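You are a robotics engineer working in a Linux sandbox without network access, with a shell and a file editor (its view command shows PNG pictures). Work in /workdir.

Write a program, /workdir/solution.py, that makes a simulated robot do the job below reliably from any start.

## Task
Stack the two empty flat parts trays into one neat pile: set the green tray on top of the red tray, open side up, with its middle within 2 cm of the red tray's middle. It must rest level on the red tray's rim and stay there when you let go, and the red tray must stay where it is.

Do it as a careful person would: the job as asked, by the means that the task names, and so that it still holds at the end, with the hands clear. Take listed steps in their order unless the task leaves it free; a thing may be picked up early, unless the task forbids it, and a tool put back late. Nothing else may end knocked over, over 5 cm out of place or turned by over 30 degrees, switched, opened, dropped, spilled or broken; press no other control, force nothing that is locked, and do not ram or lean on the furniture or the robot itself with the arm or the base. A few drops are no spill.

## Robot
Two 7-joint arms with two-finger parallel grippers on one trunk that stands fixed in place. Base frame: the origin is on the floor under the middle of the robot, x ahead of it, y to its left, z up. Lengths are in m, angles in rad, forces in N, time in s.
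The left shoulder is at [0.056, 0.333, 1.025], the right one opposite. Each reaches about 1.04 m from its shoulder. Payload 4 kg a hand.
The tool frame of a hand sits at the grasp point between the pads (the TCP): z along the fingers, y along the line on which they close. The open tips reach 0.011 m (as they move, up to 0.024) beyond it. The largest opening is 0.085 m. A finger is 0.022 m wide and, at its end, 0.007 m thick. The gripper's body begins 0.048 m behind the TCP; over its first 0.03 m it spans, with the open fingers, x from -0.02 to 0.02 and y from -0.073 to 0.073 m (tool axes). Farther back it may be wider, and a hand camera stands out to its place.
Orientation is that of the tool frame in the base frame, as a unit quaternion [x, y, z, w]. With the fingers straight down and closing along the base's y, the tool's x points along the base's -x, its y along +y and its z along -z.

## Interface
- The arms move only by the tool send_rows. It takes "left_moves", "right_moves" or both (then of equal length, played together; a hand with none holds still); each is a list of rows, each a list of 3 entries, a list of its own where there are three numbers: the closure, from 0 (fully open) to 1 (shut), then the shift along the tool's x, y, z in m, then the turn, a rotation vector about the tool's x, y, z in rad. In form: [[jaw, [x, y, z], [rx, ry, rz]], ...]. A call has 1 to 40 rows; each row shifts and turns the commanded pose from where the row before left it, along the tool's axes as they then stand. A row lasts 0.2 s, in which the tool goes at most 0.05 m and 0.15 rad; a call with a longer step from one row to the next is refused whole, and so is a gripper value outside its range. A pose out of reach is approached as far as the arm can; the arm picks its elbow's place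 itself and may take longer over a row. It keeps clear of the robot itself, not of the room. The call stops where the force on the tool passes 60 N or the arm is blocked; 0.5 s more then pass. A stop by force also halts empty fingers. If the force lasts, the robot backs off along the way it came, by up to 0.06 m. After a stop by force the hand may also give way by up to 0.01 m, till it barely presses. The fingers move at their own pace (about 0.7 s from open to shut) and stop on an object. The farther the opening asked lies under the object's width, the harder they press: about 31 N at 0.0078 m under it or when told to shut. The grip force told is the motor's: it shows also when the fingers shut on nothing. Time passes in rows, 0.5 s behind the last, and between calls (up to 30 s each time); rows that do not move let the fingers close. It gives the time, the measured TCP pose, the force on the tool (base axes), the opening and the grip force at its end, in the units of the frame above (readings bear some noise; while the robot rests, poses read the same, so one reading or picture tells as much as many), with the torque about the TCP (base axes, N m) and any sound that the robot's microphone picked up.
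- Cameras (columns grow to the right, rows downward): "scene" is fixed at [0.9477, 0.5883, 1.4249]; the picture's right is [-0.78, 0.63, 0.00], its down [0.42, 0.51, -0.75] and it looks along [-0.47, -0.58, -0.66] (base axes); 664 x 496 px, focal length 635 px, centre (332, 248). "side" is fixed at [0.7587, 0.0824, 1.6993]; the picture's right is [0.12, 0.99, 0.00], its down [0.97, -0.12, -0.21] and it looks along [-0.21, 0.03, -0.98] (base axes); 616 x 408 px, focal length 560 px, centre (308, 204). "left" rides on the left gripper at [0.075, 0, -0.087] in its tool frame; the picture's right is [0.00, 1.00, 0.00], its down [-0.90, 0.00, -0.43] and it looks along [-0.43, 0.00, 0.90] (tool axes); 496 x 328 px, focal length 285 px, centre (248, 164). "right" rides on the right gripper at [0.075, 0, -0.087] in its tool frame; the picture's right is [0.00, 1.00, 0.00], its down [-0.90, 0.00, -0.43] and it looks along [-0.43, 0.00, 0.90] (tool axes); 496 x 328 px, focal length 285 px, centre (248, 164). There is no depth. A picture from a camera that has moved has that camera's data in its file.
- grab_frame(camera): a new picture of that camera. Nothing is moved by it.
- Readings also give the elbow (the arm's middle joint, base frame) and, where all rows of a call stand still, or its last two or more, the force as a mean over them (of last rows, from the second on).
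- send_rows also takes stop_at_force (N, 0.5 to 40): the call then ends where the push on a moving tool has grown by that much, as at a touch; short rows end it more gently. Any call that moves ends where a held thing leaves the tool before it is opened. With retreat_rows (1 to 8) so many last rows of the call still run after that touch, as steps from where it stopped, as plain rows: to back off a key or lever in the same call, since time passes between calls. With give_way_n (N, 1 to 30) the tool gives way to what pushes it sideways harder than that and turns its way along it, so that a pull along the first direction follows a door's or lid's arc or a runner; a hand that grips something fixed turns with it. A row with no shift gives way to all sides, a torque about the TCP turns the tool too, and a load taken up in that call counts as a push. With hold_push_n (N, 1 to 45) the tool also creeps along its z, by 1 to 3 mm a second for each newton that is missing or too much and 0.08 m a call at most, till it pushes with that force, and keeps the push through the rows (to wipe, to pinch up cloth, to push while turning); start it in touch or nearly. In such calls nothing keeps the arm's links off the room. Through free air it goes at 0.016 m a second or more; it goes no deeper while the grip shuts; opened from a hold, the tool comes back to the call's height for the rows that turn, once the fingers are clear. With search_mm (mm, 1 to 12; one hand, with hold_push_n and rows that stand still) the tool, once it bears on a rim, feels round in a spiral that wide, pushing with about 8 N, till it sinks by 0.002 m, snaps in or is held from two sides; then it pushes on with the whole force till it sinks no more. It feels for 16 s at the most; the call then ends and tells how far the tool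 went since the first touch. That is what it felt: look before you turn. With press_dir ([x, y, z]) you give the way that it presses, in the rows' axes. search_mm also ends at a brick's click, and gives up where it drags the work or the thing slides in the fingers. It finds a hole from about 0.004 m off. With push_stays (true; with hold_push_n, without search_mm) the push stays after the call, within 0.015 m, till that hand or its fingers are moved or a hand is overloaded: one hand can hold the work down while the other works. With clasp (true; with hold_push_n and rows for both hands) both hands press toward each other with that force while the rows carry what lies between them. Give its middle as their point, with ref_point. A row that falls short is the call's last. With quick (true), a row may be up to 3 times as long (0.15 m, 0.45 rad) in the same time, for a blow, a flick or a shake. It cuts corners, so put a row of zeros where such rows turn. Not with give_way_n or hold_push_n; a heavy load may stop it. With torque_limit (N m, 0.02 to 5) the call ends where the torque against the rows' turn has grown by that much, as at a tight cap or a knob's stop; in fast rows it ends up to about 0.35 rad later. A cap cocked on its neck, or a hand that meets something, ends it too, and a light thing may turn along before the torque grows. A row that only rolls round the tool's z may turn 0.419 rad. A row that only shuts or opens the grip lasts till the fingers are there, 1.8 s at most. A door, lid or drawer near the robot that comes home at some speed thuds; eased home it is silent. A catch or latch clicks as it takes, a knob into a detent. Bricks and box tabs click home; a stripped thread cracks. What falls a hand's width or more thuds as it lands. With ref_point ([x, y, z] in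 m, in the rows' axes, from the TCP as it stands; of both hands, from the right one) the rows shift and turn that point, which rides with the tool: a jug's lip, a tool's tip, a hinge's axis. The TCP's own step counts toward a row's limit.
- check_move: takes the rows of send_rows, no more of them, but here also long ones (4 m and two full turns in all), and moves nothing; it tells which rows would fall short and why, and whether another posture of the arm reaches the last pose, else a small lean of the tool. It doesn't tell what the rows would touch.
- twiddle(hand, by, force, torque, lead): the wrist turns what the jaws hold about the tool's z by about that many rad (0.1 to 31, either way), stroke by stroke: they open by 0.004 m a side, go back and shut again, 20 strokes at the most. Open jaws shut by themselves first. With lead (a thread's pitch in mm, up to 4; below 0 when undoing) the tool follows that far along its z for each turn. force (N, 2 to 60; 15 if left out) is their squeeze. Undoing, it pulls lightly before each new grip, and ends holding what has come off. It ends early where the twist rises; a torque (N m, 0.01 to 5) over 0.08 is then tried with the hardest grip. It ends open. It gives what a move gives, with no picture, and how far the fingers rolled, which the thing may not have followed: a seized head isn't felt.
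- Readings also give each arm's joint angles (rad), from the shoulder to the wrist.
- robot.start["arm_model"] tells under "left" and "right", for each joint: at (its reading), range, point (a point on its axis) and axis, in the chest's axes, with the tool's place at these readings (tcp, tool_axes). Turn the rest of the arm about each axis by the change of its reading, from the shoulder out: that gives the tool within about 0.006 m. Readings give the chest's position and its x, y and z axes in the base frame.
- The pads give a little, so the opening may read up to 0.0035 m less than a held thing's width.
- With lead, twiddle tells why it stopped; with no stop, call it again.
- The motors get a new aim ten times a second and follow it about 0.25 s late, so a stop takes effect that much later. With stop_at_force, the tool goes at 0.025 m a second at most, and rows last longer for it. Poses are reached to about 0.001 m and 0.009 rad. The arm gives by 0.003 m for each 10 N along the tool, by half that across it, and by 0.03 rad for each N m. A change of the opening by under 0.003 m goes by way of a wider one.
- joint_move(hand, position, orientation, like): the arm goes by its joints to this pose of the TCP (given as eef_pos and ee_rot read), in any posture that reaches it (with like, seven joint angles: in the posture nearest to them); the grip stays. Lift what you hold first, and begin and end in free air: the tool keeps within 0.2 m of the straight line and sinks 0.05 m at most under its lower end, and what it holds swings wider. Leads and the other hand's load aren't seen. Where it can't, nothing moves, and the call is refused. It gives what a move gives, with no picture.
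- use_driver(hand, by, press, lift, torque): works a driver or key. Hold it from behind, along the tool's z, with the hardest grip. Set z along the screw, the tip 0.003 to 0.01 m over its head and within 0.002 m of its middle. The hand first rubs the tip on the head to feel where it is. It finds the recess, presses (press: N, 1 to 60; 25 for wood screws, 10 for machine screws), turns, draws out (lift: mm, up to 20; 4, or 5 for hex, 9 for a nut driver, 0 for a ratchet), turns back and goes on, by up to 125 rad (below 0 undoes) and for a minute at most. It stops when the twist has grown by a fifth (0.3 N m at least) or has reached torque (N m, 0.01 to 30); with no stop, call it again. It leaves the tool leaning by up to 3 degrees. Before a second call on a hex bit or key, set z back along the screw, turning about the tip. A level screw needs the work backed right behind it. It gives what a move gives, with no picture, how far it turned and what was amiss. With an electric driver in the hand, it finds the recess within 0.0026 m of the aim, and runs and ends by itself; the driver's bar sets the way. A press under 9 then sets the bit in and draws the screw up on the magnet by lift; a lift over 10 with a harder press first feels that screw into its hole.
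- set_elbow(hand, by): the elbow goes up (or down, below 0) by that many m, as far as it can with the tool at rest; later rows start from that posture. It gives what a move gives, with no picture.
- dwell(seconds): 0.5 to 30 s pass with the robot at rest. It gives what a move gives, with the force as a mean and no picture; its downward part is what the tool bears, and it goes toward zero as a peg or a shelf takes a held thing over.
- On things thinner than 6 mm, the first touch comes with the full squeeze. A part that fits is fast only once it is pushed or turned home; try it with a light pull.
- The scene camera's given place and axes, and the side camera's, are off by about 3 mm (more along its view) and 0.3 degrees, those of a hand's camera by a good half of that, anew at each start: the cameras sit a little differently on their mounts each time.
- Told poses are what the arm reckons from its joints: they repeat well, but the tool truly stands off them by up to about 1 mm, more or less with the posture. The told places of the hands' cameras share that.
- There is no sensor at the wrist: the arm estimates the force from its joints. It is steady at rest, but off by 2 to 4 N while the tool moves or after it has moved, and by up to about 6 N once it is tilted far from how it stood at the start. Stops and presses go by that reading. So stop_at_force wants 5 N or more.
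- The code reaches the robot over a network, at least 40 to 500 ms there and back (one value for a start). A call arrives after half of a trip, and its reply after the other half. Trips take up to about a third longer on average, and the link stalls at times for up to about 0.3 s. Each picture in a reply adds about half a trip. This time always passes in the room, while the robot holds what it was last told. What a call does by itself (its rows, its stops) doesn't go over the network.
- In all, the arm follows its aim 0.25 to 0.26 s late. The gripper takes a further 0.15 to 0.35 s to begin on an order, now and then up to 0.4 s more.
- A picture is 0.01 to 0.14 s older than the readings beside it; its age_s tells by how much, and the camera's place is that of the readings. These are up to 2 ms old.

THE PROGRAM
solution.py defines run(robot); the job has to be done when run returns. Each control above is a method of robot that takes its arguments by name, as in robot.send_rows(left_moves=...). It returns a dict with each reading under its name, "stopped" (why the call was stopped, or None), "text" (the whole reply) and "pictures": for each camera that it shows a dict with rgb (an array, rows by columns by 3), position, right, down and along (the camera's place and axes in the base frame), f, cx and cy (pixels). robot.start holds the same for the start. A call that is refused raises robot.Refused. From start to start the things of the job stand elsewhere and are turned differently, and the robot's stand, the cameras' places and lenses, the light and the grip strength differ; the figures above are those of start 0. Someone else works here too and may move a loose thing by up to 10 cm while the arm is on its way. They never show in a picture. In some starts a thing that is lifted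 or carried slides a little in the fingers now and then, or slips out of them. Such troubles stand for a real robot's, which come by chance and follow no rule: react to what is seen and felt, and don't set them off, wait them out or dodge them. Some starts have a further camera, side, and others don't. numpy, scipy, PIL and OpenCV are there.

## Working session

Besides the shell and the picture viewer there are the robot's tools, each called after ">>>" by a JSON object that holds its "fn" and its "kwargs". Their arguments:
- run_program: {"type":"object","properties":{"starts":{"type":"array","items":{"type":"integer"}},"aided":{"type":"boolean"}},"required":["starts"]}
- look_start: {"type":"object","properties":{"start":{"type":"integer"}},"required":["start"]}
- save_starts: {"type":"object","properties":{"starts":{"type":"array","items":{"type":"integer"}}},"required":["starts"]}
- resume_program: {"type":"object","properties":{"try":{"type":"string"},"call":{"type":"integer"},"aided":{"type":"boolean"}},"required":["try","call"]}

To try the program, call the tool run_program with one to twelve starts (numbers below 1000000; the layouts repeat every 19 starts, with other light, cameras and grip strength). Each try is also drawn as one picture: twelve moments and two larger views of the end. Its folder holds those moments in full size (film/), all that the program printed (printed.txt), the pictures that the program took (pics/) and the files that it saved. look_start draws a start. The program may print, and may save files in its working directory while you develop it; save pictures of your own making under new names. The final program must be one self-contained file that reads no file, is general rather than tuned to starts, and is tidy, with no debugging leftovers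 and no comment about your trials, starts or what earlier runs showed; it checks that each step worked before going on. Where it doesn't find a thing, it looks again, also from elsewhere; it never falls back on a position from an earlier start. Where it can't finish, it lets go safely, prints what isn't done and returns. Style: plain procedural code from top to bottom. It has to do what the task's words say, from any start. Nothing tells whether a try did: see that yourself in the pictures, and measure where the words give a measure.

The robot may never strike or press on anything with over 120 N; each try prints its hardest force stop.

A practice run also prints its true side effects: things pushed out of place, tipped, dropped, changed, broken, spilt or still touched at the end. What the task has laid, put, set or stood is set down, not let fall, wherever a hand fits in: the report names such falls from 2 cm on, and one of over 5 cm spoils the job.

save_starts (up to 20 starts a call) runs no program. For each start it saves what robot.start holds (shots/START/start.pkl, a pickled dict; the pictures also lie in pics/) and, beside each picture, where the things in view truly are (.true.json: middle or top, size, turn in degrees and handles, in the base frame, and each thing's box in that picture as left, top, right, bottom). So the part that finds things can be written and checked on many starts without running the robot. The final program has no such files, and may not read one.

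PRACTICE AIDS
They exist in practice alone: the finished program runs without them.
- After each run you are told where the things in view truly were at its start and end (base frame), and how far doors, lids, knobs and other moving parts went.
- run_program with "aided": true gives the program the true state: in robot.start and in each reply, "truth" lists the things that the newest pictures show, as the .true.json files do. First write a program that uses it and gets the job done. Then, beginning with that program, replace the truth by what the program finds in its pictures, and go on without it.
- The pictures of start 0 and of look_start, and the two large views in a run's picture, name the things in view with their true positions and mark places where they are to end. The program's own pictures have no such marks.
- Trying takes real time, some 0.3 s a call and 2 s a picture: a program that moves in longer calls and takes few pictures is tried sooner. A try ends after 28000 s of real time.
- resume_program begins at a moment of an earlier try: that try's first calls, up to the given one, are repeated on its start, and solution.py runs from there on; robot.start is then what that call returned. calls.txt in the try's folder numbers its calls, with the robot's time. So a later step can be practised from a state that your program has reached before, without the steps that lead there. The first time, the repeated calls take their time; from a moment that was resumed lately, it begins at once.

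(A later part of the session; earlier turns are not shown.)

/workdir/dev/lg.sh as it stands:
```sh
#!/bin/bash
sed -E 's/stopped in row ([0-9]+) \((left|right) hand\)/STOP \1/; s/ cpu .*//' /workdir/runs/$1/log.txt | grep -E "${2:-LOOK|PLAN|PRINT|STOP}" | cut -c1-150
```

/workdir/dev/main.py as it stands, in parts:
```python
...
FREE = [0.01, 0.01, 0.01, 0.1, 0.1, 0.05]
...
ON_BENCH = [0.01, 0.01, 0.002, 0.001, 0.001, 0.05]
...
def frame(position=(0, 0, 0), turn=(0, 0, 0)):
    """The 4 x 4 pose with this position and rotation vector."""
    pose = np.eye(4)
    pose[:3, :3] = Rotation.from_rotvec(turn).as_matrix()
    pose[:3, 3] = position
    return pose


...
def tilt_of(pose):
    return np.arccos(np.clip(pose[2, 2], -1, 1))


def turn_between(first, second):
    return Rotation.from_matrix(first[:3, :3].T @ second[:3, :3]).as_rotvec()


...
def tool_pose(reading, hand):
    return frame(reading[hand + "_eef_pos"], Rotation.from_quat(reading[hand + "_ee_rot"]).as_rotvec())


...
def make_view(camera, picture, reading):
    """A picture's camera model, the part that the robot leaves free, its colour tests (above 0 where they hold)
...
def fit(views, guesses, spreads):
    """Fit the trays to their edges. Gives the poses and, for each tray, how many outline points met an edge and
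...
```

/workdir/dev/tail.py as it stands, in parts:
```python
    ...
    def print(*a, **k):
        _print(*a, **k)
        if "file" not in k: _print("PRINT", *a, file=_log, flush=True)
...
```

>>> {"fn": "run_program", "kwargs": {"starts": [152,156,158,161,162,165,168,170]}}

```text
start 152: the program ran to its end; ended at 81 s after 78 calls; force stops 0; side effects: none; picture: runs/010_start152/film.png
truly, at the start (base frame, m): pass tray middle [0.731, -0.015, 0.811], turned -65.0 degrees; reject tray middle [0.722, 0.297, 0.811], turned 4.0 degrees
truly, at the end (base frame, m): pass tray middle [0.722, 0.296, 0.833], turned 3.0 degrees; reject tray middle [0.722, 0.297, 0.811], turned 4.0 degrees; micro plug middle [0.878, 0.256, 0.802], turned -93.0 degrees; arm card middle [0.897, 0.384, 0.804], turned 177.0 degrees; zip bag middle [0.908, 0.268, 0.803], its own corners [[0.862, 0.3, 0.804], [0.858, 0.242, 0.805], [0.952, 0.236, 0.802], [0.956, 0.294, 0.805]], 100% lying open; charging lead middle [0.907, 0.27, 0.801]; USB plug middle [0.918, 0.274, 0.803], turned -124.0 degrees; duster middle [0.72, -0.439, 0.804], its own corners [[0.626, -0.364, 0.801], [0.636, -0.534, 0.801], [0.816, -0.52, 0.801], [0.803, -0.357, 0.801]], 95% lying open; guide cover middle [0.96, 0.39, 0.803], turned to -0.0 degrees (shut 0.0, open 178.0); build guide middle [0.96, 0.39, 0.802], turned -86.0 degrees; parts list middle [0.965, 0.389, 0.8], its own corners [[0.887, 0.437, 0.8], [0.894, 0.33, 0.8], [1.044, 0.34, 0.8], [1.036, 0.448, 0.8]], 100% lying open; white clockwise motor pod middle [0.978, 0.252, 0.816], turned -63.0 degrees; propeller middle [0.986, 0.273, 0.821], turned to 0.0 degrees (shut 0.0, open 360.0); black anticlockwise motor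 pod middle [0.989, 0.316, 0.821], turned 87.0 degrees; arm card middle [0.991, 0.381, 0.806], turned 180.0 degrees; arm card middle [0.932, 0.125, 0.801], turned -88.0 degrees
truly, parts that move: throttle dial turns from 0 (shut) to 120 (open) degrees: 0 at the start, 0 to 0 on the way, 0 at the end; charger mode slider slides from 0 (shut) to 32 (open) mm: 0 at the start, 0 to 0 on the way, 0 at the end; charger start key slides from 0 (shut) to 2 (open) mm: -0 at the start, -0 to -0 on the way, -0 at the end; top drawer unit drawer slides from 0 (shut) to 355 (open) mm: 0 at the start, 0 to 0 on the way, 0 at the end; guide cover turns from 0 (shut) to 178 (open) degrees: -0 at the start, -0 to -0 on the way, -0 at the end; propeller turns from 0 (shut) to 360 (open) degrees: 0 at the start, 0 to 0 on the way, 0 at the end; propeller turns from 0 (shut) to 360 (open) degrees: 1.3 at the start, 1.3 to 1.3 on the way, 1.3 at the end; propeller turns from 0 (shut) to 360 (open) degrees: 0 at the start, 0 to 0 on the way, 0 at the end
DROP 0.01
Starting over: the green tray is not between the fingers
Done: the green tray rests level on the red tray's rim.

start 156: the program ran to its end; ended at 85 s after 66 calls; force stops 0; side effects: none; picture: runs/010_start156/film.png
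truly, at the start (base frame, m): pass tray middle [0.742, -0.099, 0.811], turned -65.0 degrees; reject tray middle [0.9, 0.097, 0.811], turned -74.0 degrees
truly, at the end (base frame, m): pass tray middle [0.902, 0.096, 0.833], turned -74.0 degrees; reject tray middle [0.9, 0.097, 0.811], turned -74.0 degrees; micro plug middle [0.928, 0.206, 0.802], turned -93.0 degrees; zip bag middle [0.958, 0.218, 0.803], its own corners [[0.912, 0.25, 0.804], [0.908, 0.192, 0.805], [1.002, 0.186, 0.802], [1.006, 0.244, 0.805]], 100% lying open; charging lead middle [0.957, 0.22, 0.801]; USB plug middle [0.968, 0.224, 0.803], turned -124.0 degrees; arm card middle [0.947, 0.334, 0.804], turned 177.0 degrees; arm card middle [0.982, 0.075, 0.801], turned -88.0 degrees; duster middle [0.77, -0.489, 0.804], its own corners [[0.676, -0.414, 0.801], [0.686, -0.584, 0.801], [0.866, -0.57, 0.801], [0.853, -0.407, 0.801]], 95% lying open; white clockwise motor pod middle [1.028, 0.202, 0.816], turned -63.0 degrees; propeller middle [1.036, 0.223, 0.821], turned to 0.0 degrees (shut 0.0, open 360.0); black anticlockwise motor pod middle [1.039, 0.266, 0.821], turned 87.0 degrees; guide cover middle [1.01, 0.34, 0.803], turned to -0.0 degrees (shut 0.0, open 178.0); build guide middle [1.01, 0.34, 0.802], turned -86.0 degrees; parts list middle [1.015, 0.339, 0.8], its own corners [[0.937, 0.387, 0.8], [0.944, 0.28, 0.8], [1.094, 0.29, 0.8], [1.086, 0.398, 0.8]], 100% lying open; drone canopy middle [1.068, 0.161, 0.809], turned -90.0 degrees
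truly, parts that move: throttle dial turns from 0 (shut) to 120 (open) degrees: 0 at the start, 0 to 0 on the way, 0 at the end; thrust stand switch turns from 0 (shut) to 24 (open) degrees: 0 at the start, 0 to 0 on the way, 0 at the end; top drawer unit drawer slides from 0 (shut) to 355 (open) mm: 0 at the start, 0 to 0 on the way, 0 at the end; propeller turns from 0 (shut) to 360 (open) degrees: 0 at the start, 0 to 0 on the way, 0 at the end; propeller turns from 0 (shut) to 360 (open) degrees: 0 at the start, 0 to 0 on the way, 0 at the end; propeller turns from 0 (shut) to 360 (open) degrees: 1.3 at the start, 1.3 to 1.3 on the way, 1.3 at the end; propeller turns from 0 (shut) to 360 (open) degrees: 0 at the start, 0 to 0 on the way, 0 at the end; guide cover turns from 0 (shut) to 178 (open) degrees: -0 at the start, -0 to -0 on the way, -0 at the end
no side
DROP -0.07
Starting over: the green tray is not between the fingers
Done: the green tray rests level on the red tray's rim.

start 158: the program ran to its end; ended at 76 s after 78 calls; force stops 0; side effects: none; picture: runs/010_start158/film.png
truly, at the start (base frame, m): pass tray middle [0.87, 0.002, 0.811], turned -65.0 degrees; reject tray middle [0.732, -0.022, 0.811], turned -1.0 degrees; duster middle [0.77, -0.439, 0.804], its own corners [[0.676, -0.364, 0.801], [0.686, -0.534, 0.801], [0.866, -0.52, 0.801], [0.853, -0.357, 0.801]], 95% lying open
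truly, at the end (base frame, m): pass tray middle [0.732, -0.022, 0.833], turned -1.0 degrees; reject tray middle [0.732, -0.022, 0.811], turned -1.0 degrees; flight cell middle [0.968, -0.196, 0.804], turned -7.0 degrees; duster middle [0.77, -0.439, 0.804], its own corners [[0.676, -0.364, 0.801], [0.686, -0.534, 0.801], [0.866, -0.52, 0.801], [0.853, -0.357, 0.801]], 95% lying open; flight cell middle [0.96, -0.252, 0.804], turned 6.0 degrees
truly, parts that move: throttle dial turns from 0 (shut) to 120 (open) degrees: 0 at the start, 0 to 0 on the way, 0 at the end; charger mode slider slides from 0 (shut) to 32 (open) mm: 0 at the start, 0 to 0 on the way, 0 at the end; propeller turns from 0 (shut) to 360 (open) degrees: 0 at the start, 0 to 0 on the way, 0 at the end; top drawer unit drawer slides from 0 (shut) to 355 (open) mm: 0 at the start, 0 to 0 on the way, 0 at the end; charger start key slides from 0 (shut) to 2 (open) mm: -0 at the start, -0 to -0 on the way, -0 at the end
DROP -0.93
Starting over: the green tray is not between the fingers
Done: the green tray rests level on the red tray's rim.

start 161: the program ran to its end; ended at 105 s after 78 calls; force stops 0; side effects: none; picture: runs/010_start161/film.png
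truly, at the start (base frame, m): pass tray middle [0.691, -0.325, 0.811], turned -65.0 degrees; reject tray middle [0.676, -0.127, 0.811], turned 151.0 degrees; duster middle [0.72, -0.539, 0.804], its own corners [[0.626, -0.464, 0.801], [0.636, -0.634, 0.801], [0.816, -0.62, 0.801], [0.803, -0.457, 0.801]], 95% lying open
truly, at the end (base frame, m): pass tray middle [0.676, -0.127, 0.833], turned -28.0 degrees; reject tray middle [0.676, -0.127, 0.811], turned 151.0 degrees; flight cell middle [0.918, -0.296, 0.804], turned -7.0 degrees; flight cell middle [0.91, -0.352, 0.804], turned 6.0 degrees; duster middle [0.72, -0.539, 0.804], its own corners [[0.626, -0.464, 0.801], [0.636, -0.634, 0.801], [0.816, -0.62, 0.801], [0.803, -0.457, 0.801]], 95% lying open
truly, parts that move: charger mode slider slides from 0 (shut) to 32 (open) mm: 0 at the start, 0 to 0 on the way, 0 at the end; charger start key slides from 0 (shut) to 2 (open) mm: -0 at the start, -0 to -0 on the way, -0 at the end; throttle dial turns from 0 (shut) to 120 (open) degrees: 0 at the start, 0 to 0 on the way, 0 at the end; top drawer unit drawer slides from 0 (shut) to 355 (open) mm: 0 at the start, 0 to 0 on the way, 0 at the end; thrust stand switch turns from 0 (shut) to 24 (open) degrees: 0 at the start, 0 to 0 on the way, 0 at the end
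DROP -0.82
Starting over: the green tray is not between the fingers
Done: the green tray rests level on the red tray's rim.

start 162: the program ran to its end; ended at 82 s after 78 calls; force stops 0; side effects: none; picture: runs/010_start162/film.png
truly, at the start (base frame, m): pass tray middle [0.811, -0.216, 0.811], turned -65.0 degrees; reject tray middle [0.648, -0.064, 0.811], turned -109.0 degrees; duster middle [0.72, -0.539, 0.804], its own corners [[0.626, -0.464, 0.801], [0.636, -0.634, 0.801], [0.816, -0.62, 0.801], [0.803, -0.457, 0.801]], 95% lying open
truly, at the end (base frame, m): pass tray middle [0.648, -0.063, 0.833], turned -109.0 degrees; reject tray middle [0.648, -0.064, 0.811], turned -109.0 degrees
truly, parts that move: throttle dial turns from 0 (shut) to 120 (open) degrees: 0 at the start, 0 to 0 on the way, 0 at the end; top drawer unit drawer slides from 0 (shut) to 355 (open) mm: 0 at the start, 0 to 0 on the way, 0 at the end
DROP 0.31
Starting over: the green tray is not between the fingers
Done: the green tray rests level on the red tray's rim.

start 165: the program ran to its end; ended at 87 s after 78 calls; force stops 0; side effects: none; picture: runs/010_start165/film.png
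truly, at the start (base frame, m): pass tray middle [0.828, -0.29, 0.811], turned -65.0 degrees; reject tray middle [0.863, -0.049, 0.811], turned -94.0 degrees; duster middle [0.77, -0.489, 0.804], its own corners [[0.676, -0.414, 0.801], [0.686, -0.584, 0.801], [0.866, -0.57, 0.801], [0.853, -0.407, 0.801]], 95% lying open
truly, at the end (base frame, m): pass tray middle [0.863, -0.048, 0.833], turned -94.0 degrees; reject tray middle [0.863, -0.049, 0.811], turned -94.0 degrees; flight cell middle [0.968, -0.246, 0.804], turned -7.0 degrees; flight cell middle [0.96, -0.302, 0.804], turned 6.0 degrees; throttle dial middle [1.05, -0.12, 0.852], turned to 0.0 degrees (shut 0.0, open 120.0); flight cell middle [0.968, -0.358, 0.804], turned 19.0 degrees; arm card middle [0.982, 0.075, 0.801], turned -88.0 degrees; charger mode slider middle [1.052, -0.266, 0.838], slid to 0.0 (shut 0.0, open 0.032); duster middle [0.77, -0.489, 0.804], its own corners [[0.676, -0.414, 0.801], [0.686, -0.584, 0.801], [0.866, -0.57, 0.801], [0.853, -0.407, 0.801]], 95% lying open; thrust stand middle [1.08, -0.08, 0.846], turned -90.0 degrees; flight cell middle [0.96, -0.414, 0.804], turned 32.0 degrees; charger start key middle [1.053, -0.336, 0.833], slid to -0.0 (shut 0.0, open 0.002)
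truly, parts that move: charger start key slides from 0 (shut) to 2 (open) mm: -0 at the start, -0 to -0 on the way, -0 at the end; charger mode slider slides from 0 (shut) to 32 (open) mm: 0 at the start, 0 to 0 on the way, 0 at the end; throttle dial turns from 0 (shut) to 120 (open) degrees: 0 at the start, 0 to 0 on the way, 0 at the end; thrust stand switch turns from 0 (shut) to 24 (open) degrees: 0 at the start, 0 to 0 on the way, 0 at the end
DROP -0.57
Starting over: the green tray is not between the fingers
Done: the green tray rests level on the red tray's rim.

start 168: the program ran to its end; ended at 90 s after 66 calls; force stops 0; side effects: none; picture: runs/010_start168/film.png
truly, at the start (base frame, m): pass tray middle [0.752, -0.125, 0.811], turned -65.0 degrees; reject tray middle [0.795, 0.097, 0.811], turned 143.0 degrees
truly, at the end (base frame, m): pass tray middle [0.795, 0.097, 0.833], turned -37.0 degrees; reject tray middle [0.795, 0.097, 0.811], turned 143.0 degrees; micro plug middle [0.928, 0.206, 0.802], turned -93.0 degrees; zip bag middle [0.958, 0.218, 0.803], its own corners [[0.912, 0.25, 0.804], [0.908, 0.192, 0.805], [1.002, 0.186, 0.802], [1.006, 0.244, 0.805]], 100% lying open; charging lead middle [0.957, 0.22, 0.801]; arm card middle [0.982, 0.075, 0.801], turned -88.0 degrees; USB plug middle [0.968, 0.224, 0.803], turned -124.0 degrees
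truly, parts that move: throttle dial turns from 0 (shut) to 120 (open) degrees: 0 at the start, 0 to 0 on the way, 0 at the end; charger mode slider slides from 0 (shut) to 32 (open) mm: 0 at the start, 0 to 0 on the way, 0 at the end; thrust stand switch turns from 0 (shut) to 24 (open) degrees: 0 at the start, 0 to 0 on the way, 0 at the end; top drawer unit drawer slides from 0 (shut) to 355 (open) mm: 0 at the start, 0 to 0 on the way, 0 at the end; charger start key slides from 0 (shut) to 2 (open) mm: -0 at the start, -0 to -0 on the way, -0 at the end; guide cover turns from 0 (shut) to 178 (open) degrees: -0 at the start, -0 to -0 on the way, -0 at the end
no side
DROP -0.40
Starting over: the green tray is not between the fingers
Done: the green tray rests level on the red tray's rim.

start 170: the program crashed; ended at 30 s after 19 calls; force stops 0; side effects: pass tray is still touched; picture: runs/010_start170/film.png
truly, at the start (base frame, m): pass tray middle [0.887, 0.01, 0.811], turned -65.0 degrees; reject tray middle [0.751, -0.055, 0.811], turned 101.0 degrees
truly, at the end (base frame, m): pass tray middle [0.887, 0.009, 0.855], turned -65.0 degrees; reject tray middle [0.751, -0.055, 0.811], turned 101.0 degrees; micro plug middle [0.928, 0.156, 0.802], turned -93.0 degrees; arm card middle [0.982, 0.025, 0.801], turned -88.0 degrees; zip bag middle [0.958, 0.168, 0.803], its own corners [[0.912, 0.2, 0.804], [0.908, 0.142, 0.805], [1.002, 0.136, 0.802], [1.006, 0.194, 0.805]], 100% lying open; charging lead middle [0.957, 0.17, 0.801]; USB plug middle [0.968, 0.174, 0.803], turned -124.0 degrees; white clockwise motor pod middle [1.028, 0.152, 0.816], turned -63.0 degrees; propeller middle [1.036, 0.173, 0.821], turned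 to 0.0 degrees (shut 0.0, open 360.0); drone canopy middle [1.068, 0.111, 0.809], turned -90.0 degrees; arm card middle [0.947, 0.284, 0.804], turned 177.0 degrees; black anticlockwise motor pod middle [1.039, 0.216, 0.821], turned 87.0 degrees; propeller middle [1.099, 0.156, 0.805], turned to 0.0 degrees (shut 0.0, open 360.0); propeller middle [1.051, 0.234, 0.806], turned to 1.3 degrees (shut 0.0, open 360.0); black anticlockwise motor pod middle [1.092, 0.174, 0.818], turned 178.0 degrees; guide cover middle [1.01, 0.29, 0.803], turned to -0.0 degrees (shut 0.0, open 178.0)
truly, parts that move: throttle dial turns from 0 (shut) to 120 (open) degrees: 0 at the start, 0 to 0 on the way, 0 at the end; propeller turns from 0 (shut) to 360 (open) degrees: 0 at the start, 0 to 0 on the way, 0 at the end; propeller turns from 0 (shut) to 360 (open) degrees: 0 at the start, 0 to 0 on the way, 0 at the end; propeller turns from 0 (shut) to 360 (open) degrees: 1.3 at the start, 1.3 to 1.3 on the way, 1.3 at the end; propeller turns from 0 (shut) to 360 (open) degrees: 0 at the start, 0 to 0 on the way, 0 at the end; guide cover turns from 0 (shut) to 178 (open) degrees: -0 at the start, -0 to -0 on the way, -0 at the end
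no side
Traceback (most recent call last):
  File "solution.py", line 881, in run
    _run2(robot)
    ~~~~~^^^^^^^
  File "solution.py", line 851, in run
    _run(robot)
    ~~~~^^^^^^^
  File "solution.py", line 788, in run
    done = work(job, min(0.007 + 0.001 * attempt, 0.015))
  File "solution.py", line 772, in work
    put_on_red(job, hand)
    ~~~~~~~~~~^^^^^^^^^^^
  File "solution.py", line 864, in put_on_red
    high = at_height(goal, job["bench"] + HEIGHT / 2 + CARRY)
  File "solution.py", line 79, in at_height
    return level_pose(pose[..., 0, 3], pose[..., 1, 3], z, yaw_of(pose))
                      ~~~~^^^^^^^^^^^
TypeError: 'NoneType' object is not subscriptable
```

```bash
cd /workdir && dev/lg.sh 010_start170 "." | cut -c1-150; for s in 152 156 158 161 162 165 168; do echo == $s; dev/lg.sh 010_start$s | sed -n '/DROP/,$p' | grep -E "survey|PLAN|work/see_held" | uniq | cut -c1-130| sed -n '1p;3p;4p'; done; python3 dev/show.py 010_start170 2,3
```

```text
1.1 LOOK0 work/survey G [0.8825 0.0096 0.8042 yaw 115.2 tilt 0.0] [102. 102.] R [0.7419 -0.0553 0.7976 yaw 101.3 tilt 0.0] [102. 102.]
PLAN right wall 0 dir 1 lean 35 final True skew 0.0 [0.7419 -0.0553 0.8196 yaw 101.3 tilt 0.0]
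5.2  approach/get_ready/swing_aside l err [-1.3  0.4 -0.2] 0.004 w 0.0853 0.1 F [1.1, -0.2, 0.3] q6 1.57  
15.5  work/approach/go r err [0.2 0.2 0.4] 0.002 w 0.0853 0.0 F [3.0, 1.9, -2.5] q6 0.65  
16.8 LOOK1 approach/see_green G [0.8852 0.0098 0.8183 yaw 115.2 tilt 0.0] [204. 204.] R [0.7410 -0.0515 0.7984 yaw 101.6 tilt 0.0] [81. 81.]
16.8 LOOK1 approach/see_green G [0.8850 0.0098 0.8187 yaw 115.2 tilt 0.0] [204. 204.] R [0.7477 -0.0553 0.8162 yaw 101.5 tilt 0.0] [81. 81.]
PLAN right wall 0 dir 1 lean 35 final True skew 0.0 [0.7477 -0.0553 0.8382 yaw 101.5 tilt 0.0]
20.0  work/pick_up/go r err [-0.4  0.2  0.3] 0.005 w 0.034 0.0 F [1.7, 2.1, -3.3] q6 0.82  
21.2 LOOK2 pick_up/see_green G [0.8872 0.0089 0.8152 yaw 115.1 tilt 0.0] [135. 135.] R [0.7500 -0.0568 0.8142 yaw 101.1 tilt 0.0] [87. 87.]
24.5  run/work/pick_up r err [ 0.4 -0.9  0.7] 0.006 w 0.034 0.1 F [2.4, 2.0, -3.0] q6 0.77  
26.1  jaws 1.0 0.0027 19.9 [2.0, 2.2, -2.6] None
27.9  pick_up/move_tray/go r err [-0.5  0.3 -0.3] 0.002 w 0.0027 19.9 F [2.4, 1.5, -4.6] q6 0.87  
29.1 LOOK3 work/see_held G [0.8867 0.0072 0.8617 yaw 114.8 tilt 3.6] [105. 105.] R [0.7482 -0.0562 0.8138 yaw 100.9 tilt 0.0] [90. 90.]
== 152
45.2 LOOK4 work/survey G [0.7132 0.3376 0.8385 yaw 171.7 tilt 0.0] [252. 258.] R [0.7233 0.2987 0.8151 yaw 3.7 tilt 0.0] [178. 178
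PLAN left wall 3 dir 1 lean 5 final True skew 0.0 [0.7243 0.2988 0.8375 yaw -176.5 tilt 0.0]
60.8 LOOK7 work/see_held G [0.7141 0.3401 0.8562 yaw 172.0 tilt 0.0] [167. 168.] R [0.7247 0.2984 0.8147 yaw 3.7 tilt 0.0] [175. 1
== 156
44.6 LOOK4 work/survey G [0.8972 0.0537 0.8343 yaw 112.9 tilt 0.0] [204. 204.] R [0.9017 0.0989 0.8114 yaw 106.6 tilt 0.0] [108. 1
PLAN left wall 0 dir 1 lean 35 final True skew 0.0 [0.9013 0.0978 0.8339 yaw 106.5 tilt 0.0]
61.4 LOOK7 work/see_held G [0.8968 0.0523 0.8559 yaw 112.9 tilt 0.0] [77. 78.] R [0.9015 0.0977 0.8120 yaw 106.3 tilt 0.0] [109. 1
== 158
38.6 LOOK4 work/survey G [0.7410 -0.0240 0.8335 yaw -172.9 tilt 0.0] [297. 303.] R [0.7321 -0.0208 0.8121 yaw -1.4 tilt 0.0] [49. 
PLAN right wall 1 dir 0 lean 15 final True skew 0.0 [0.7328 -0.0215 0.8350 yaw 178.8 tilt 0.0]
57.4 LOOK7 work/see_held G [0.7419 -0.0240 0.8529 yaw -173.4 tilt 0.0] [146. 148.] R [0.7325 -0.0218 0.8134 yaw -1.4 tilt 0.0] [50
== 161
50.0 LOOK4 work/survey G [0.6728 -0.1079 0.8369 yaw 140.7 tilt 0.0] [213. 217.] R [0.6763 -0.1276 0.8144 yaw 151.7 tilt 0.0] [80. 
PLAN right wall 1 dir 0 lean 0 final True skew 0.0 [0.6767 -0.1280 0.8353 yaw 151.5 tilt 0.0]
72.3 LOOK7 work/see_held G [0.6732 -0.1078 0.8555 yaw 140.3 tilt 0.0] [116. 116.] R [0.6766 -0.1283 0.8135 yaw 151.5 tilt 0.0] [55
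== 162
40.6 LOOK4 work/survey G [0.6673 -0.0390 0.8373 yaw 75.3 tilt 0.0] [261. 282.] R [0.6489 -0.0642 0.8143 yaw 70.6 tilt 0.0] [90. 90
PLAN right wall 1 dir 1 lean 5 final True skew 0.0 [0.6478 -0.0609 0.8379 yaw 70.7 tilt 0.0]
59.8 LOOK7 work/see_held G [0.6654 -0.0363 0.8573 yaw 75.1 tilt 0.0] [167. 169.] R [0.6474 -0.0614 0.8180 yaw 70.1 tilt 0.0] [39. 
== 165
46.2 LOOK4 work/survey G [0.8541 -0.0243 0.8352 yaw 78.6 tilt 0.0] [292. 306.] R [0.8618 -0.0471 0.8121 yaw 86.2 tilt 0.0] [127. 1
PLAN right wall 2 dir 0 lean 30 final True skew 0.0 [0.8613 -0.0463 0.8352 yaw 86.2 tilt 0.0]
63.4 LOOK7 work/see_held G [0.8536 -0.0230 0.8570 yaw 79.3 tilt 0.0] [143. 150.] R [0.8616 -0.0470 0.8125 yaw 86.5 tilt 0.0] [107.
== 168
45.5 LOOK4 work/survey G [0.8041 0.1196 0.8349 yaw 139.2 tilt 0.0] [204. 204.] R [0.7944 0.0958 0.8122 yaw 142.8 tilt 0.0] [93. 93
PLAN left wall 1 dir 0 lean 25 final True skew 0.0 [0.7956 0.0951 0.8326 yaw 143.0 tilt 0.0]
64.4 LOOK7 work/see_held G [0.8046 0.1187 0.8513 yaw 139.2 tilt 0.0] [109. 109.] R [0.7952 0.0950 0.8111 yaw 143.0 tilt 0.0] [75. 
```

View /workdir/pics/show.png

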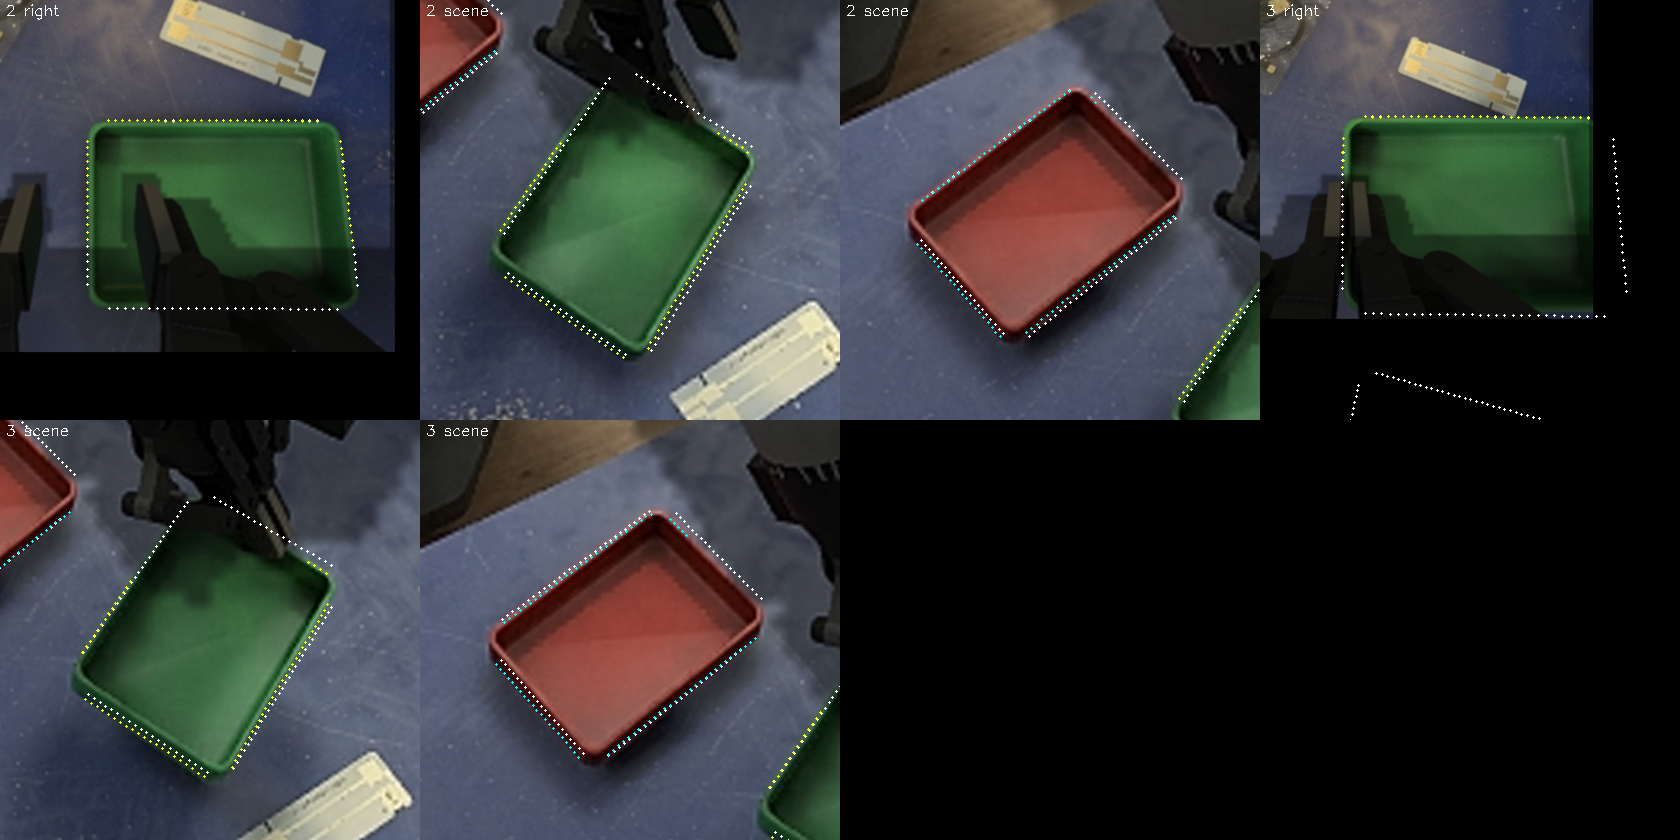

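```bash
cd /workdir && cat > dev/t7.py <<'E'
import sys,pickle,glob; sys.path.insert(0,'dev')
import main as M
from main import *
from multiprocessing import Pool
np.set_printoptions(precision=1,suppress=True,linewidth=200)
D=[]
for f in sorted(glob.glob('runs/0*/rec.pkl')):
    if '004_start19' in f: continue
    rec=pickle.load(open(f,'rb'));n=0
    for k,r in enumerate(rec):
        if 'before' in r and min(r['now']['left_width'],r['now']['right_width'])<0.01 and n<3:
            n+=1;D.append((f[5:17],k,r))
def ev(sp):
    T=[];E=[];Z=[]
    rng=np.random.default_rng(0)
    for name,k,r in D:
        views=[make_view(c,p,r['now']) for c,p in r['pics'] if c!='side']
        P,s=fit(views,r['before'],{'green':sp,'red':ON_BENCH});T.append(np.degrees(tilt_of(P['green'])))
        Z.append((np.linalg.inv(r['before']['green'])@P['green'])[:3,3]*1e3)
        if k%2==0:
            tool=tool_pose(r['now'],r['pics'][0][0]);a=rng.uniform(0,6.28)
            slide=tool@frame(0.005*np.array([np.cos(a),0,np.sin(a)]),(0,rng.choice([-1,1])*0.14,0))@np.linalg.inv(tool)
            Q,s=fit(views,dict(r['before'],green=slide@r['before']['green']),{'green':sp,'red':ON_BENCH})
            E.append([np.degrees(np.linalg.norm(turn_between(Q['green'],P['green']))),1e3*np.linalg.norm((Q['green']-P['green'])[:3,3]),s['green'][0]/s['green'][1]*100])
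    E=np.array(E)
    print(sp,'tilt p50/90/max',np.percentile(T,[50,90,100]),'n>3',np.sum(np.array(T)>3),'of',len(T),'shift sd',np.std(Z,0),'| slide left deg',np.percentile(E[:,0],[50,90,100]),'mm',np.percentile(E[:,1],[50,90,100]),'sup',np.percentile(E[:,2],[0,10]),flush=True)
if __name__=='__main__':
    with Pool(2) as p: p.map(ev,[FREE,[.005]*3+[.04]*3,[.003]*3+[.025]*3,[.002]*3+[.015]*3],1)
E
export OMP_NUM_THREADS=1 OPENBLAS_NUM_THREADS=1; time python3 dev/t7.py
```

```text
[0.005, 0.005, 0.005, 0.04, 0.04, 0.04] tilt p50/90/max [0.7 1.9 7.4] n>3 2 of 76 shift sd [0.7 0.9 2.8] | slide left deg [ 1.2  6.7 11.7] mm [0.4 3.7 8.2] sup [83.2 93.9]
[0.01, 0.01, 0.01, 0.1, 0.1, 0.05] tilt p50/90/max [1.  2.9 8. ] n>3 7 of 76 shift sd [0.7 0.9 3.1] | slide left deg [0.2 2.1 6. ] mm [0.1 1.7 2.6] sup [92.3 95.5]
[0.002, 0.002, 0.002, 0.015, 0.015, 0.015] tilt p50/90/max [0.4 0.7 2.3] n>3 0 of 76 shift sd [0.6 0.6 1.9] | slide left deg [6.7 8.  8.5] mm [ 2.7  4.6 11.2] sup [67.2 74.4]
[0.003, 0.003, 0.003, 0.025, 0.025, 0.025] tilt p50/90/max [0.5 1.2 3. ] n>3 0 of 76 shift sd [0.6 0.7 2.1] | slide left deg [3.6 7.5 8.9] mm [1.1 3.3 5.5] sup [81.  85.9]
real	0m25.315s
user	0m49.016s
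sys	0m0.407s
```

```bash
cd /workdir && wc -l dev/main.py && cat dev/mk.py && sed -n 1,330p dev/main.py
```

```text
800 dev/main.py
"""python3 dev/mk.py dbg|clean : write solution.py from dev/main.py, with or without a logging tail"""
import sys
s=open('/workdir/dev/main.py').read()
if sys.argv[1]=='dbg': s+='\n\n'+open('/workdir/dev/tail.py').read()
for extra in sys.argv[2:]: s+='\n\n'+open('/workdir/dev/'+extra).read()
open('/workdir/solution.py','w').write(s)
"""Stack the green parts tray on the red one.

The trays are as wide as the open jaws, so a hand pinches the middle of one wall, leaning along that wall where
it needs the reach. Tray poses come from fitting a tray's outline to the colour edges in all pictures at once.
A tray's pose has its origin in the tray's middle, x along its length and z through its open side.
"""
import cv2
import numpy as np
from scipy.ndimage import map_coordinates
from scipy.optimize import least_squares
from scipy.spatial.transform import Rotation

# The trays. The outline runs along the bevelled rim or foot, each given as (inset, height above the middle).
LENGTH, WIDTH, HEIGHT, WALL, CORNER = 0.120, 0.085, 0.022, 0.003, 0.010
RIM_EDGE, FOOT_EDGE = (0.0, 0.010), (0.001, -0.009)

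# The robot.
HANDS = ("left", "right")
SHOULDER = {"left": np.array([0.06, 0.33, 1.025]), "right": np.array([0.06, -0.33, 1.025])}
UPPER_ARM, FOREARM, WRIST = 0.421, 0.314, 0.310
TIP, FINGER = 0.024, 0.022
OPEN, AJAR, SHUT = 0.0, 0.6, 1.0

# The moves.
HOVER = 0.12        # back along the fingers from a pinch, for a view of the whole tray
ABOVE = 0.035       # up from a pinch, with the finger tips clear of the rim
CARRY = 0.042       # of the carried tray's foot above the bench
GAP = 0.010         # left under the tray before it is lowered by touch
ROUNDS = 24

# The space in which trays are looked for.
CELL = 0.005
GRID = np.stack(np.meshgrid(np.arange(0.35, 1.25, CELL), np.arange(-0.9, 0.9, CELL), [0.0], indexing="ij"), -1)[:, :, 0]
BENCH_HEIGHTS = np.arange(0.6, 1.0, 0.025)

# How far a tray may be from its expected pose: shift (m) and turn (rad) in its own axes.
FREE = [0.01, 0.01, 0.01, 0.1, 0.1, 0.05]
ANY_HEIGHT = [0.1, 0.1, 0.1, 0.001, 0.001, 0.05]
LEVEL = [0.01, 0.01, 0.01, 0.001, 0.001, 0.05]
ON_BENCH = [0.01, 0.01, 0.002, 0.001, 0.001, 0.05]

# A smaller tilt of the green tray than this is taken for level; lying on a rim by one end tilts it far more.
LEAST_TILT_LYING, LEAST_TILT_HELD = np.radians(6), np.radians(3)

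UP = np.array([0.0, 0.0, 1.0])


class Setback(Exception):
    """A step did not work; the job starts over from a new look."""


class OutOfReach(Setback):
    """The arm can't make a move, so the chosen pinch is not tried again."""


class DeadEnd(Exception):
    """Starting over would not help."""


# ---------------------------------------------------------------- geometry

def frame(position=(0, 0, 0), turn=(0, 0, 0)):
    """The 4 x 4 pose with this position and rotation vector."""
    pose = np.eye(4)
    pose[:3, :3] = Rotation.from_rotvec(turn).as_matrix()
    pose[:3, 3] = position
    return pose


def level_pose(x, y, z, yaw):
    """A level pose, or an array of them."""
    x, y, z, yaw = np.broadcast_arrays(x, y, z, yaw)
    cos, sin, zero = np.cos(yaw), np.sin(yaw), np.zeros(yaw.shape)
    entries = [cos, -sin, zero, x, sin, cos, zero, y, zero, zero, zero + 1, z, zero, zero, zero, zero + 1]
    return np.stack(entries, -1).reshape(yaw.shape + (4, 4))


def at_height(pose, z):
    return level_pose(pose[..., 0, 3], pose[..., 1, 3], z, yaw_of(pose))


def shifted(pose, shift):
    moved = pose.copy()
    moved[..., :3, 3] += shift
    return moved


def apply(pose, points):
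    return points @ pose[:3, :3].T + pose[:3, 3]


def wrap(angle, period=2 * np.pi):
    return (angle + period / 2) % period - period / 2


def yaw_of(pose):
    return np.arctan2(pose[..., 1, 0], pose[..., 0, 0])


def tilt_of(pose):
    return np.arccos(np.clip(pose[2, 2], -1, 1))


def turn_between(first, second):
    return Rotation.from_matrix(first[:3, :3].T @ second[:3, :3]).as_rotvec()


def is_near(first, second, distance, angle):
    return (np.linalg.norm(first[:3, 3] - second[:3, 3]) < distance
            and np.linalg.norm(turn_between(first, second)) < angle)


def is_in_place(tray, place, tolerance):
    """Whether a tray is within the tolerance of a place; its height, which is seen less well, counts half."""
    return (np.linalg.norm((tray - place)[:3, 3] * [1, 1, 0.5]) < tolerance
            and np.linalg.norm(turn_between(tray, place)) < 12 * tolerance)


def tool_pose(reading, hand):
    return frame(reading[hand + "_eef_pos"], Rotation.from_quat(reading[hand + "_ee_rot"]).as_rotvec())


def tray_wall(index):
    """Outward normal, direction, distance from the middle and half length of a wall, in tray axes."""
    axes = level_pose(0, 0, 0, index * np.pi / 2)
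    depth, span = (WIDTH / 2, LENGTH / 2) if index % 2 else (LENGTH / 2, WIDTH / 2)
    return axes[:3, 0], axes[:3, 1], depth, span


def link_box(start, end, radius):
    turn = Rotation.align_vectors([end - start], [UP])[0].as_rotvec()
    return frame((start + end) / 2, turn), np.array([radius, radius, np.linalg.norm(end - start) / 2 + radius])


def robot_boxes(reading, camera):
    """Boxes (pose, half sizes) round those parts of the robot that can hide a tray from this camera."""
    boxes = []
    for hand in HANDS:
        tool, gap = tool_pose(reading, hand), reading[hand + "_width"] / 2
        parts = []
        for side in (-1, 1):
            parts += [((0, side * (gap + 0.003), 0), (0.012, 0.006, 0.025)),
                      ((0, side * (gap + 0.010), -0.015), (0.015, 0.011, 0.02)),
                      ((0, side * 0.037, -0.055), (0.02, 0.037, 0.03))]
        if camera != hand:
            parts += [((0.015, 0, -0.125), (0.085, 0.048, 0.065)), ((0, 0, -0.26), (0.055, 0.06, 0.11))]
            elbow = np.array(reading[hand + "_elbow"])
            boxes += [link_box(SHOULDER[hand], elbow, 0.06), link_box(elbow, apply(tool, -WRIST * UP), 0.06)]
        boxes += [(tool @ frame(middle), np.array(half)) for middle, half in parts]
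    return boxes


def hidden(eye, points, boxes):
    """Which points have one of the boxes between themselves and the eye."""
    result = np.zeros(points.shape[:-1], bool)
    for pose, half in boxes:
        origin = (eye - pose[:3, 3]) @ pose[:3, :3]
        rays = (points - eye) @ pose[:3, :3] + 1e-12
        near, far = (-half - origin) / rays, (half - origin) / rays
        enter, leave = np.minimum(near, far).max(axis=-1), np.maximum(near, far).min(axis=-1)
        result |= (enter < leave) & (enter < 1) & (leave > 0)
    return result


# ---------------------------------------------------------------- pictures

def make_view(camera, picture, reading):
    """A picture's camera model, the part that the robot leaves free, its colour tests (above 0 where they hold)
    and, for each tray, a purity that is near 0 on it in light or shade and falls beyond its edge."""
    red, green, blue = cv2.split(cv2.GaussianBlur(picture["rgb"].astype(np.float32), (0, 0), 0.7))
    axes = Rotation.from_matrix(np.column_stack([picture["right"], picture["down"], picture["along"]]))
    pose = frame(picture["position"], axes.as_rotvec())
    centre = np.array([picture["cx"], picture["cy"]]) - 0.5
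    height, width = red.shape
    columns, rows = np.meshgrid(np.arange(1.5, width, 4) - centre[0], np.arange(1.5, height, 4) - centre[1])
    rays = 2 * np.dstack([columns / picture["f"], rows / picture["f"], np.ones(rows.shape)])
    free = ~hidden(pose[:3, 3], apply(pose, rays), robot_boxes(reading, camera))
    free = cv2.resize(free.astype(np.float32), (width, height))
    free[:4] = free[-4:] = free[:, :4] = free[:, -4:] = 0
    return {"on_hand": camera in HANDS, "pose": pose, "f": picture["f"], "centre": centre, "free": free,
            "is": {"green": (green - np.maximum(red, blue)) / (green + 15) - 0.11,
                   "red": (red - green - 1.5 * np.abs(green - blue)) / (red + 15) - 0.2,
                   "bench": (blue - green) / (blue + 15) + 0.02},
            "purity": {"green": np.minimum(0.7 * green - blue, 0.65 * green - red),
                       "red": np.minimum(0.4 * red - blue, 0.45 * red - green)}}


def project(view, points):
    local = (points - view["pose"][:3, 3]) @ view["pose"][:3, :3]
    return view["centre"] + view["f"] * local[..., :2] / np.maximum(local[..., 2:], 1e-3)


def sample(image, pixels):
    return map_coordinates(image, [pixels[..., 1], pixels[..., 0]], order=1, mode="nearest")


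def outline(pose, eye):
    """Points of a tray's outline as seen from the eye, and the outline's direction there, in tray axes."""
    points, directions = [], []
    eye = apply(np.linalg.inv(pose), eye)
    for out, along, depth, span in map(tray_wall, range(4)):
        inset, height = FOOT_EDGE if eye @ out > depth else RIM_EDGE
        for place in np.linspace(CORNER - span, span - CORNER, int(span / 0.002)):
            points.append(out * (depth - inset) + along * place + UP * height)
            directions.append(along)
    return np.array(points), np.array(directions)


def find_edges(view, colour, poses, reach):
    """Where a tray's colour ends within reach of its outline: tray points, pixels, normals and the count tried."""
    pose, eye = poses[colour], view["pose"][:3, 3]
    points, directions = outline(pose, eye)
    pixel_size = np.linalg.norm(pose[:3, 3] - eye) / view["f"]
    half = np.array([LENGTH / 2 + 4 * pixel_size, WIDTH / 2 + 4 * pixel_size, HEIGHT / 2])
    sunk = 0.006 if colour == "green" else 0.0      # so that red's rim doesn't swallow the foot that rests on it
    others = [(shifted(poses[other], -sunk * UP), half) for other in poses if other != colour]
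    pixels = project(view, apply(pose, points))
    seen = (sample(view["free"], pixels) > 0.9) & ~hidden(eye, apply(pose, points), others)
    points, directions, pixels = points[seen], directions[seen], pixels[seen]
    normals = (project(view, apply(pose, points + 0.001 * directions)) - pixels)[:, ::-1] * [1, -1]
    normals /= np.linalg.norm(normals, axis=1, keepdims=True)
    normals *= np.sign(np.sum(normals * (pixels - project(view, pose[:3, 3])), axis=1, keepdims=True))

    steps = np.arange(-3 - reach / pixel_size, 3 + reach / pixel_size, 0.5)
    inside = sample(view["is"][colour], pixels[:, None] + steps[:, None] * normals[:, None]) > 0
    ends = inside[:, :-5] & inside[:, 2:-3] & ~inside[:, 3:-2] & ~inside[:, 5:]
    pixels += steps[2:-3][np.argmin(np.where(ends, np.abs(steps[2:-3]), np.inf), axis=1)][:, None] * normals

    steps = np.arange(-2.5, 2.6, 0.5)
    profile = sample(view["purity"][colour], pixels[:, None] + steps[:, None] * normals[:, None])
    slopes = np.maximum(-np.diff(profile, axis=1), 0) ** 3 + 1e-9
    pixels += (slopes @ (steps[1:] - 0.25) / slopes.sum(axis=1))[:, None] * normals
    found = ends.any(axis=1) & (sample(view["free"], pixels) > 0.9)
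    return points[found], pixels[found], normals[found], len(points)


def fit(views, guesses, spreads):
    """Fit the trays to their edges. Gives the poses and, for each tray, how many outline points met an edge and
    how many were in sight. The hand's camera is the reference; the fixed ones may shift a little to agree."""
    colours = list(guesses)
    camera_spreads = [[1e-5] * 6 + [0.3] if view["on_hand"] else [0.005] * 3 + [0.006] * 3 + [0.4] for view in views]
    scale = np.concatenate([spreads[colour] for colour in colours] + camera_spreads)

    def unpack(x):
        trays, cameras = np.split(x * scale, [6 * len(colours)])
        return ({c: guesses[c] @ frame(d[:3], d[3:]) for c, d in zip(colours, trays.reshape(-1, 6))},
                [dict(v, pose=v["pose"] @ frame(d[:3], d[3:6]), bleed=d[6])
                 for v, d in zip(views, cameras.reshape(-1, 7))])

    def misses(x, edges):
        poses, cameras = unpack(x)
        return [np.sum((project(cameras[i], apply(poses[c], points)) - pixels) * normals, axis=1) + cameras[i]["bleed"]
                for (i, c), (points, pixels, normals, _) in edges.items()]

    def residuals(x, edges, slack):
        miss = np.concatenate(misses(x, edges))
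        return np.concatenate([0.7 * np.sign(miss) * np.sqrt(slack * np.log1p((miss / slack) ** 2)), x])

    x = np.zeros(len(scale))
    for reach in (0.016, 0.012, 0.006, 0.003, 0.002):
        poses, cameras = unpack(x)
        edges = {(i, c): find_edges(view, c, poses, reach) for i, view in enumerate(cameras) for c in colours}
        x = least_squares(residuals, x, args=(edges, 350 * reach), max_nfev=15, ftol=1e-3).x
    support = {colour: np.zeros(2) for colour in colours}
    for (i, colour), miss in zip(edges, misses(x, edges)):
        support[colour] += [np.sum(np.abs(miss) < 1.5), edges[i, colour][3]]
    return unpack(x)[0], support


def is_confirmed(support):
    return support[1] >= 20 and support[0] >= 0.8 * support[1]


def is_refuted(support):
    return support[1] >= 20 and support[0] < 0.5 * support[1]


def search(views, colour, heights, spread, others):
    """Find a tray anywhere at these heights, or None: match its footprint to the colour as seen from above, then
    keep the best match whose outline fits. The others are known trays that may hide it."""
    matches = []
    for z in heights:
        evidence = np.zeros(GRID.shape[:2], np.float32)
        for view in views:
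            pixels = project(view, GRID + z * UP)
            other_colour = np.where(sample(view["is"]["green"], pixels) > 0, 0, -1)
            evidence += sample(view["free"], pixels) * np.where(sample(view["is"][colour], pixels) > 0, 1, other_colour)
        x, y = np.mgrid[-20:21, -20:21] * CELL
        for yaw in np.arange(0, np.pi, np.pi / 18):
            outside = np.maximum(np.abs(x * np.cos(yaw) + y * np.sin(yaw)) - LENGTH / 2,
                                 np.abs(y * np.cos(yaw) - x * np.sin(yaw)) - WIDTH / 2)
            footprint = np.select([outside < 0.003, outside < 0.010, outside < 0.025], [1, 0, -0.7]).astype(np.float32)
            score = cv2.filter2D(evidence, -1, footprint, borderType=cv2.BORDER_CONSTANT)
            cell = np.unravel_index(np.argmax(score), score.shape)
            matches.append((score[cell], level_pose(GRID[cell][0], GRID[cell][1], z, yaw)))
    tried = []
    for _, guess in sorted(matches, key=lambda match: -match[0]):
        if len(tried) < 8 and not any(is_near(guess, earlier, 0.02, 0.2) for earlier in tried):
            tried.append(guess)
            poses, support = fit(views, {**others, colour: guess}, {"green": FREE, "red": LEVEL, colour: spread})
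            if is_confirmed(support[colour]) and support[colour][0] >= 35:
                return poses[colour]
    return None


def map_bench(job, new_views):
    """For each cell of the grid, note its distance from the nearest thing but the green tray, and from the bench's
    edge. A later look overrules an earlier one wherever it shows the cell."""
    job["looks"].append((new_views, job["trays"]["green"]))
    points = GRID + job["bench"] * UP
    bare = np.zeros(GRID.shape[:2], bool)
    for views, green in job["looks"]:
        by_green = np.linalg.norm(points - green[:3, 3], axis=-1) < 0.11
        shown, fitting = [], []
        for view in views:
            pixels = project(view, points)
            shown.append(sample(view["free"], pixels) > 0.9)
            fitting.append((sample(view["is"]["bench"], pixels) > 0)
                           | by_green & (sample(view["is"]["green"], pixels) > -0.15))
        bare = np.where(np.any(shown, axis=0), np.any(np.logical_and(shown, fitting), axis=0), bare)
    bare = cv2.morphologyEx(bare.astype(np.uint8), cv2.MORPH_CLOSE, np.ones((2, 2)))
    bench = cv2.morphologyEx(bare, cv2.MORPH_CLOSE, np.ones((31, 31)))
    job["room"], job["edge"] = (CELL * cv2.distanceTransform(area, cv2.DIST_L2, 5) for area in (bare, bench))


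def map_value(grid_map, points):
    return sample(grid_map, (points - GRID[0, 0])[..., 1::-1] / CELL)


# ---------------------------------------------------------------- looking
```

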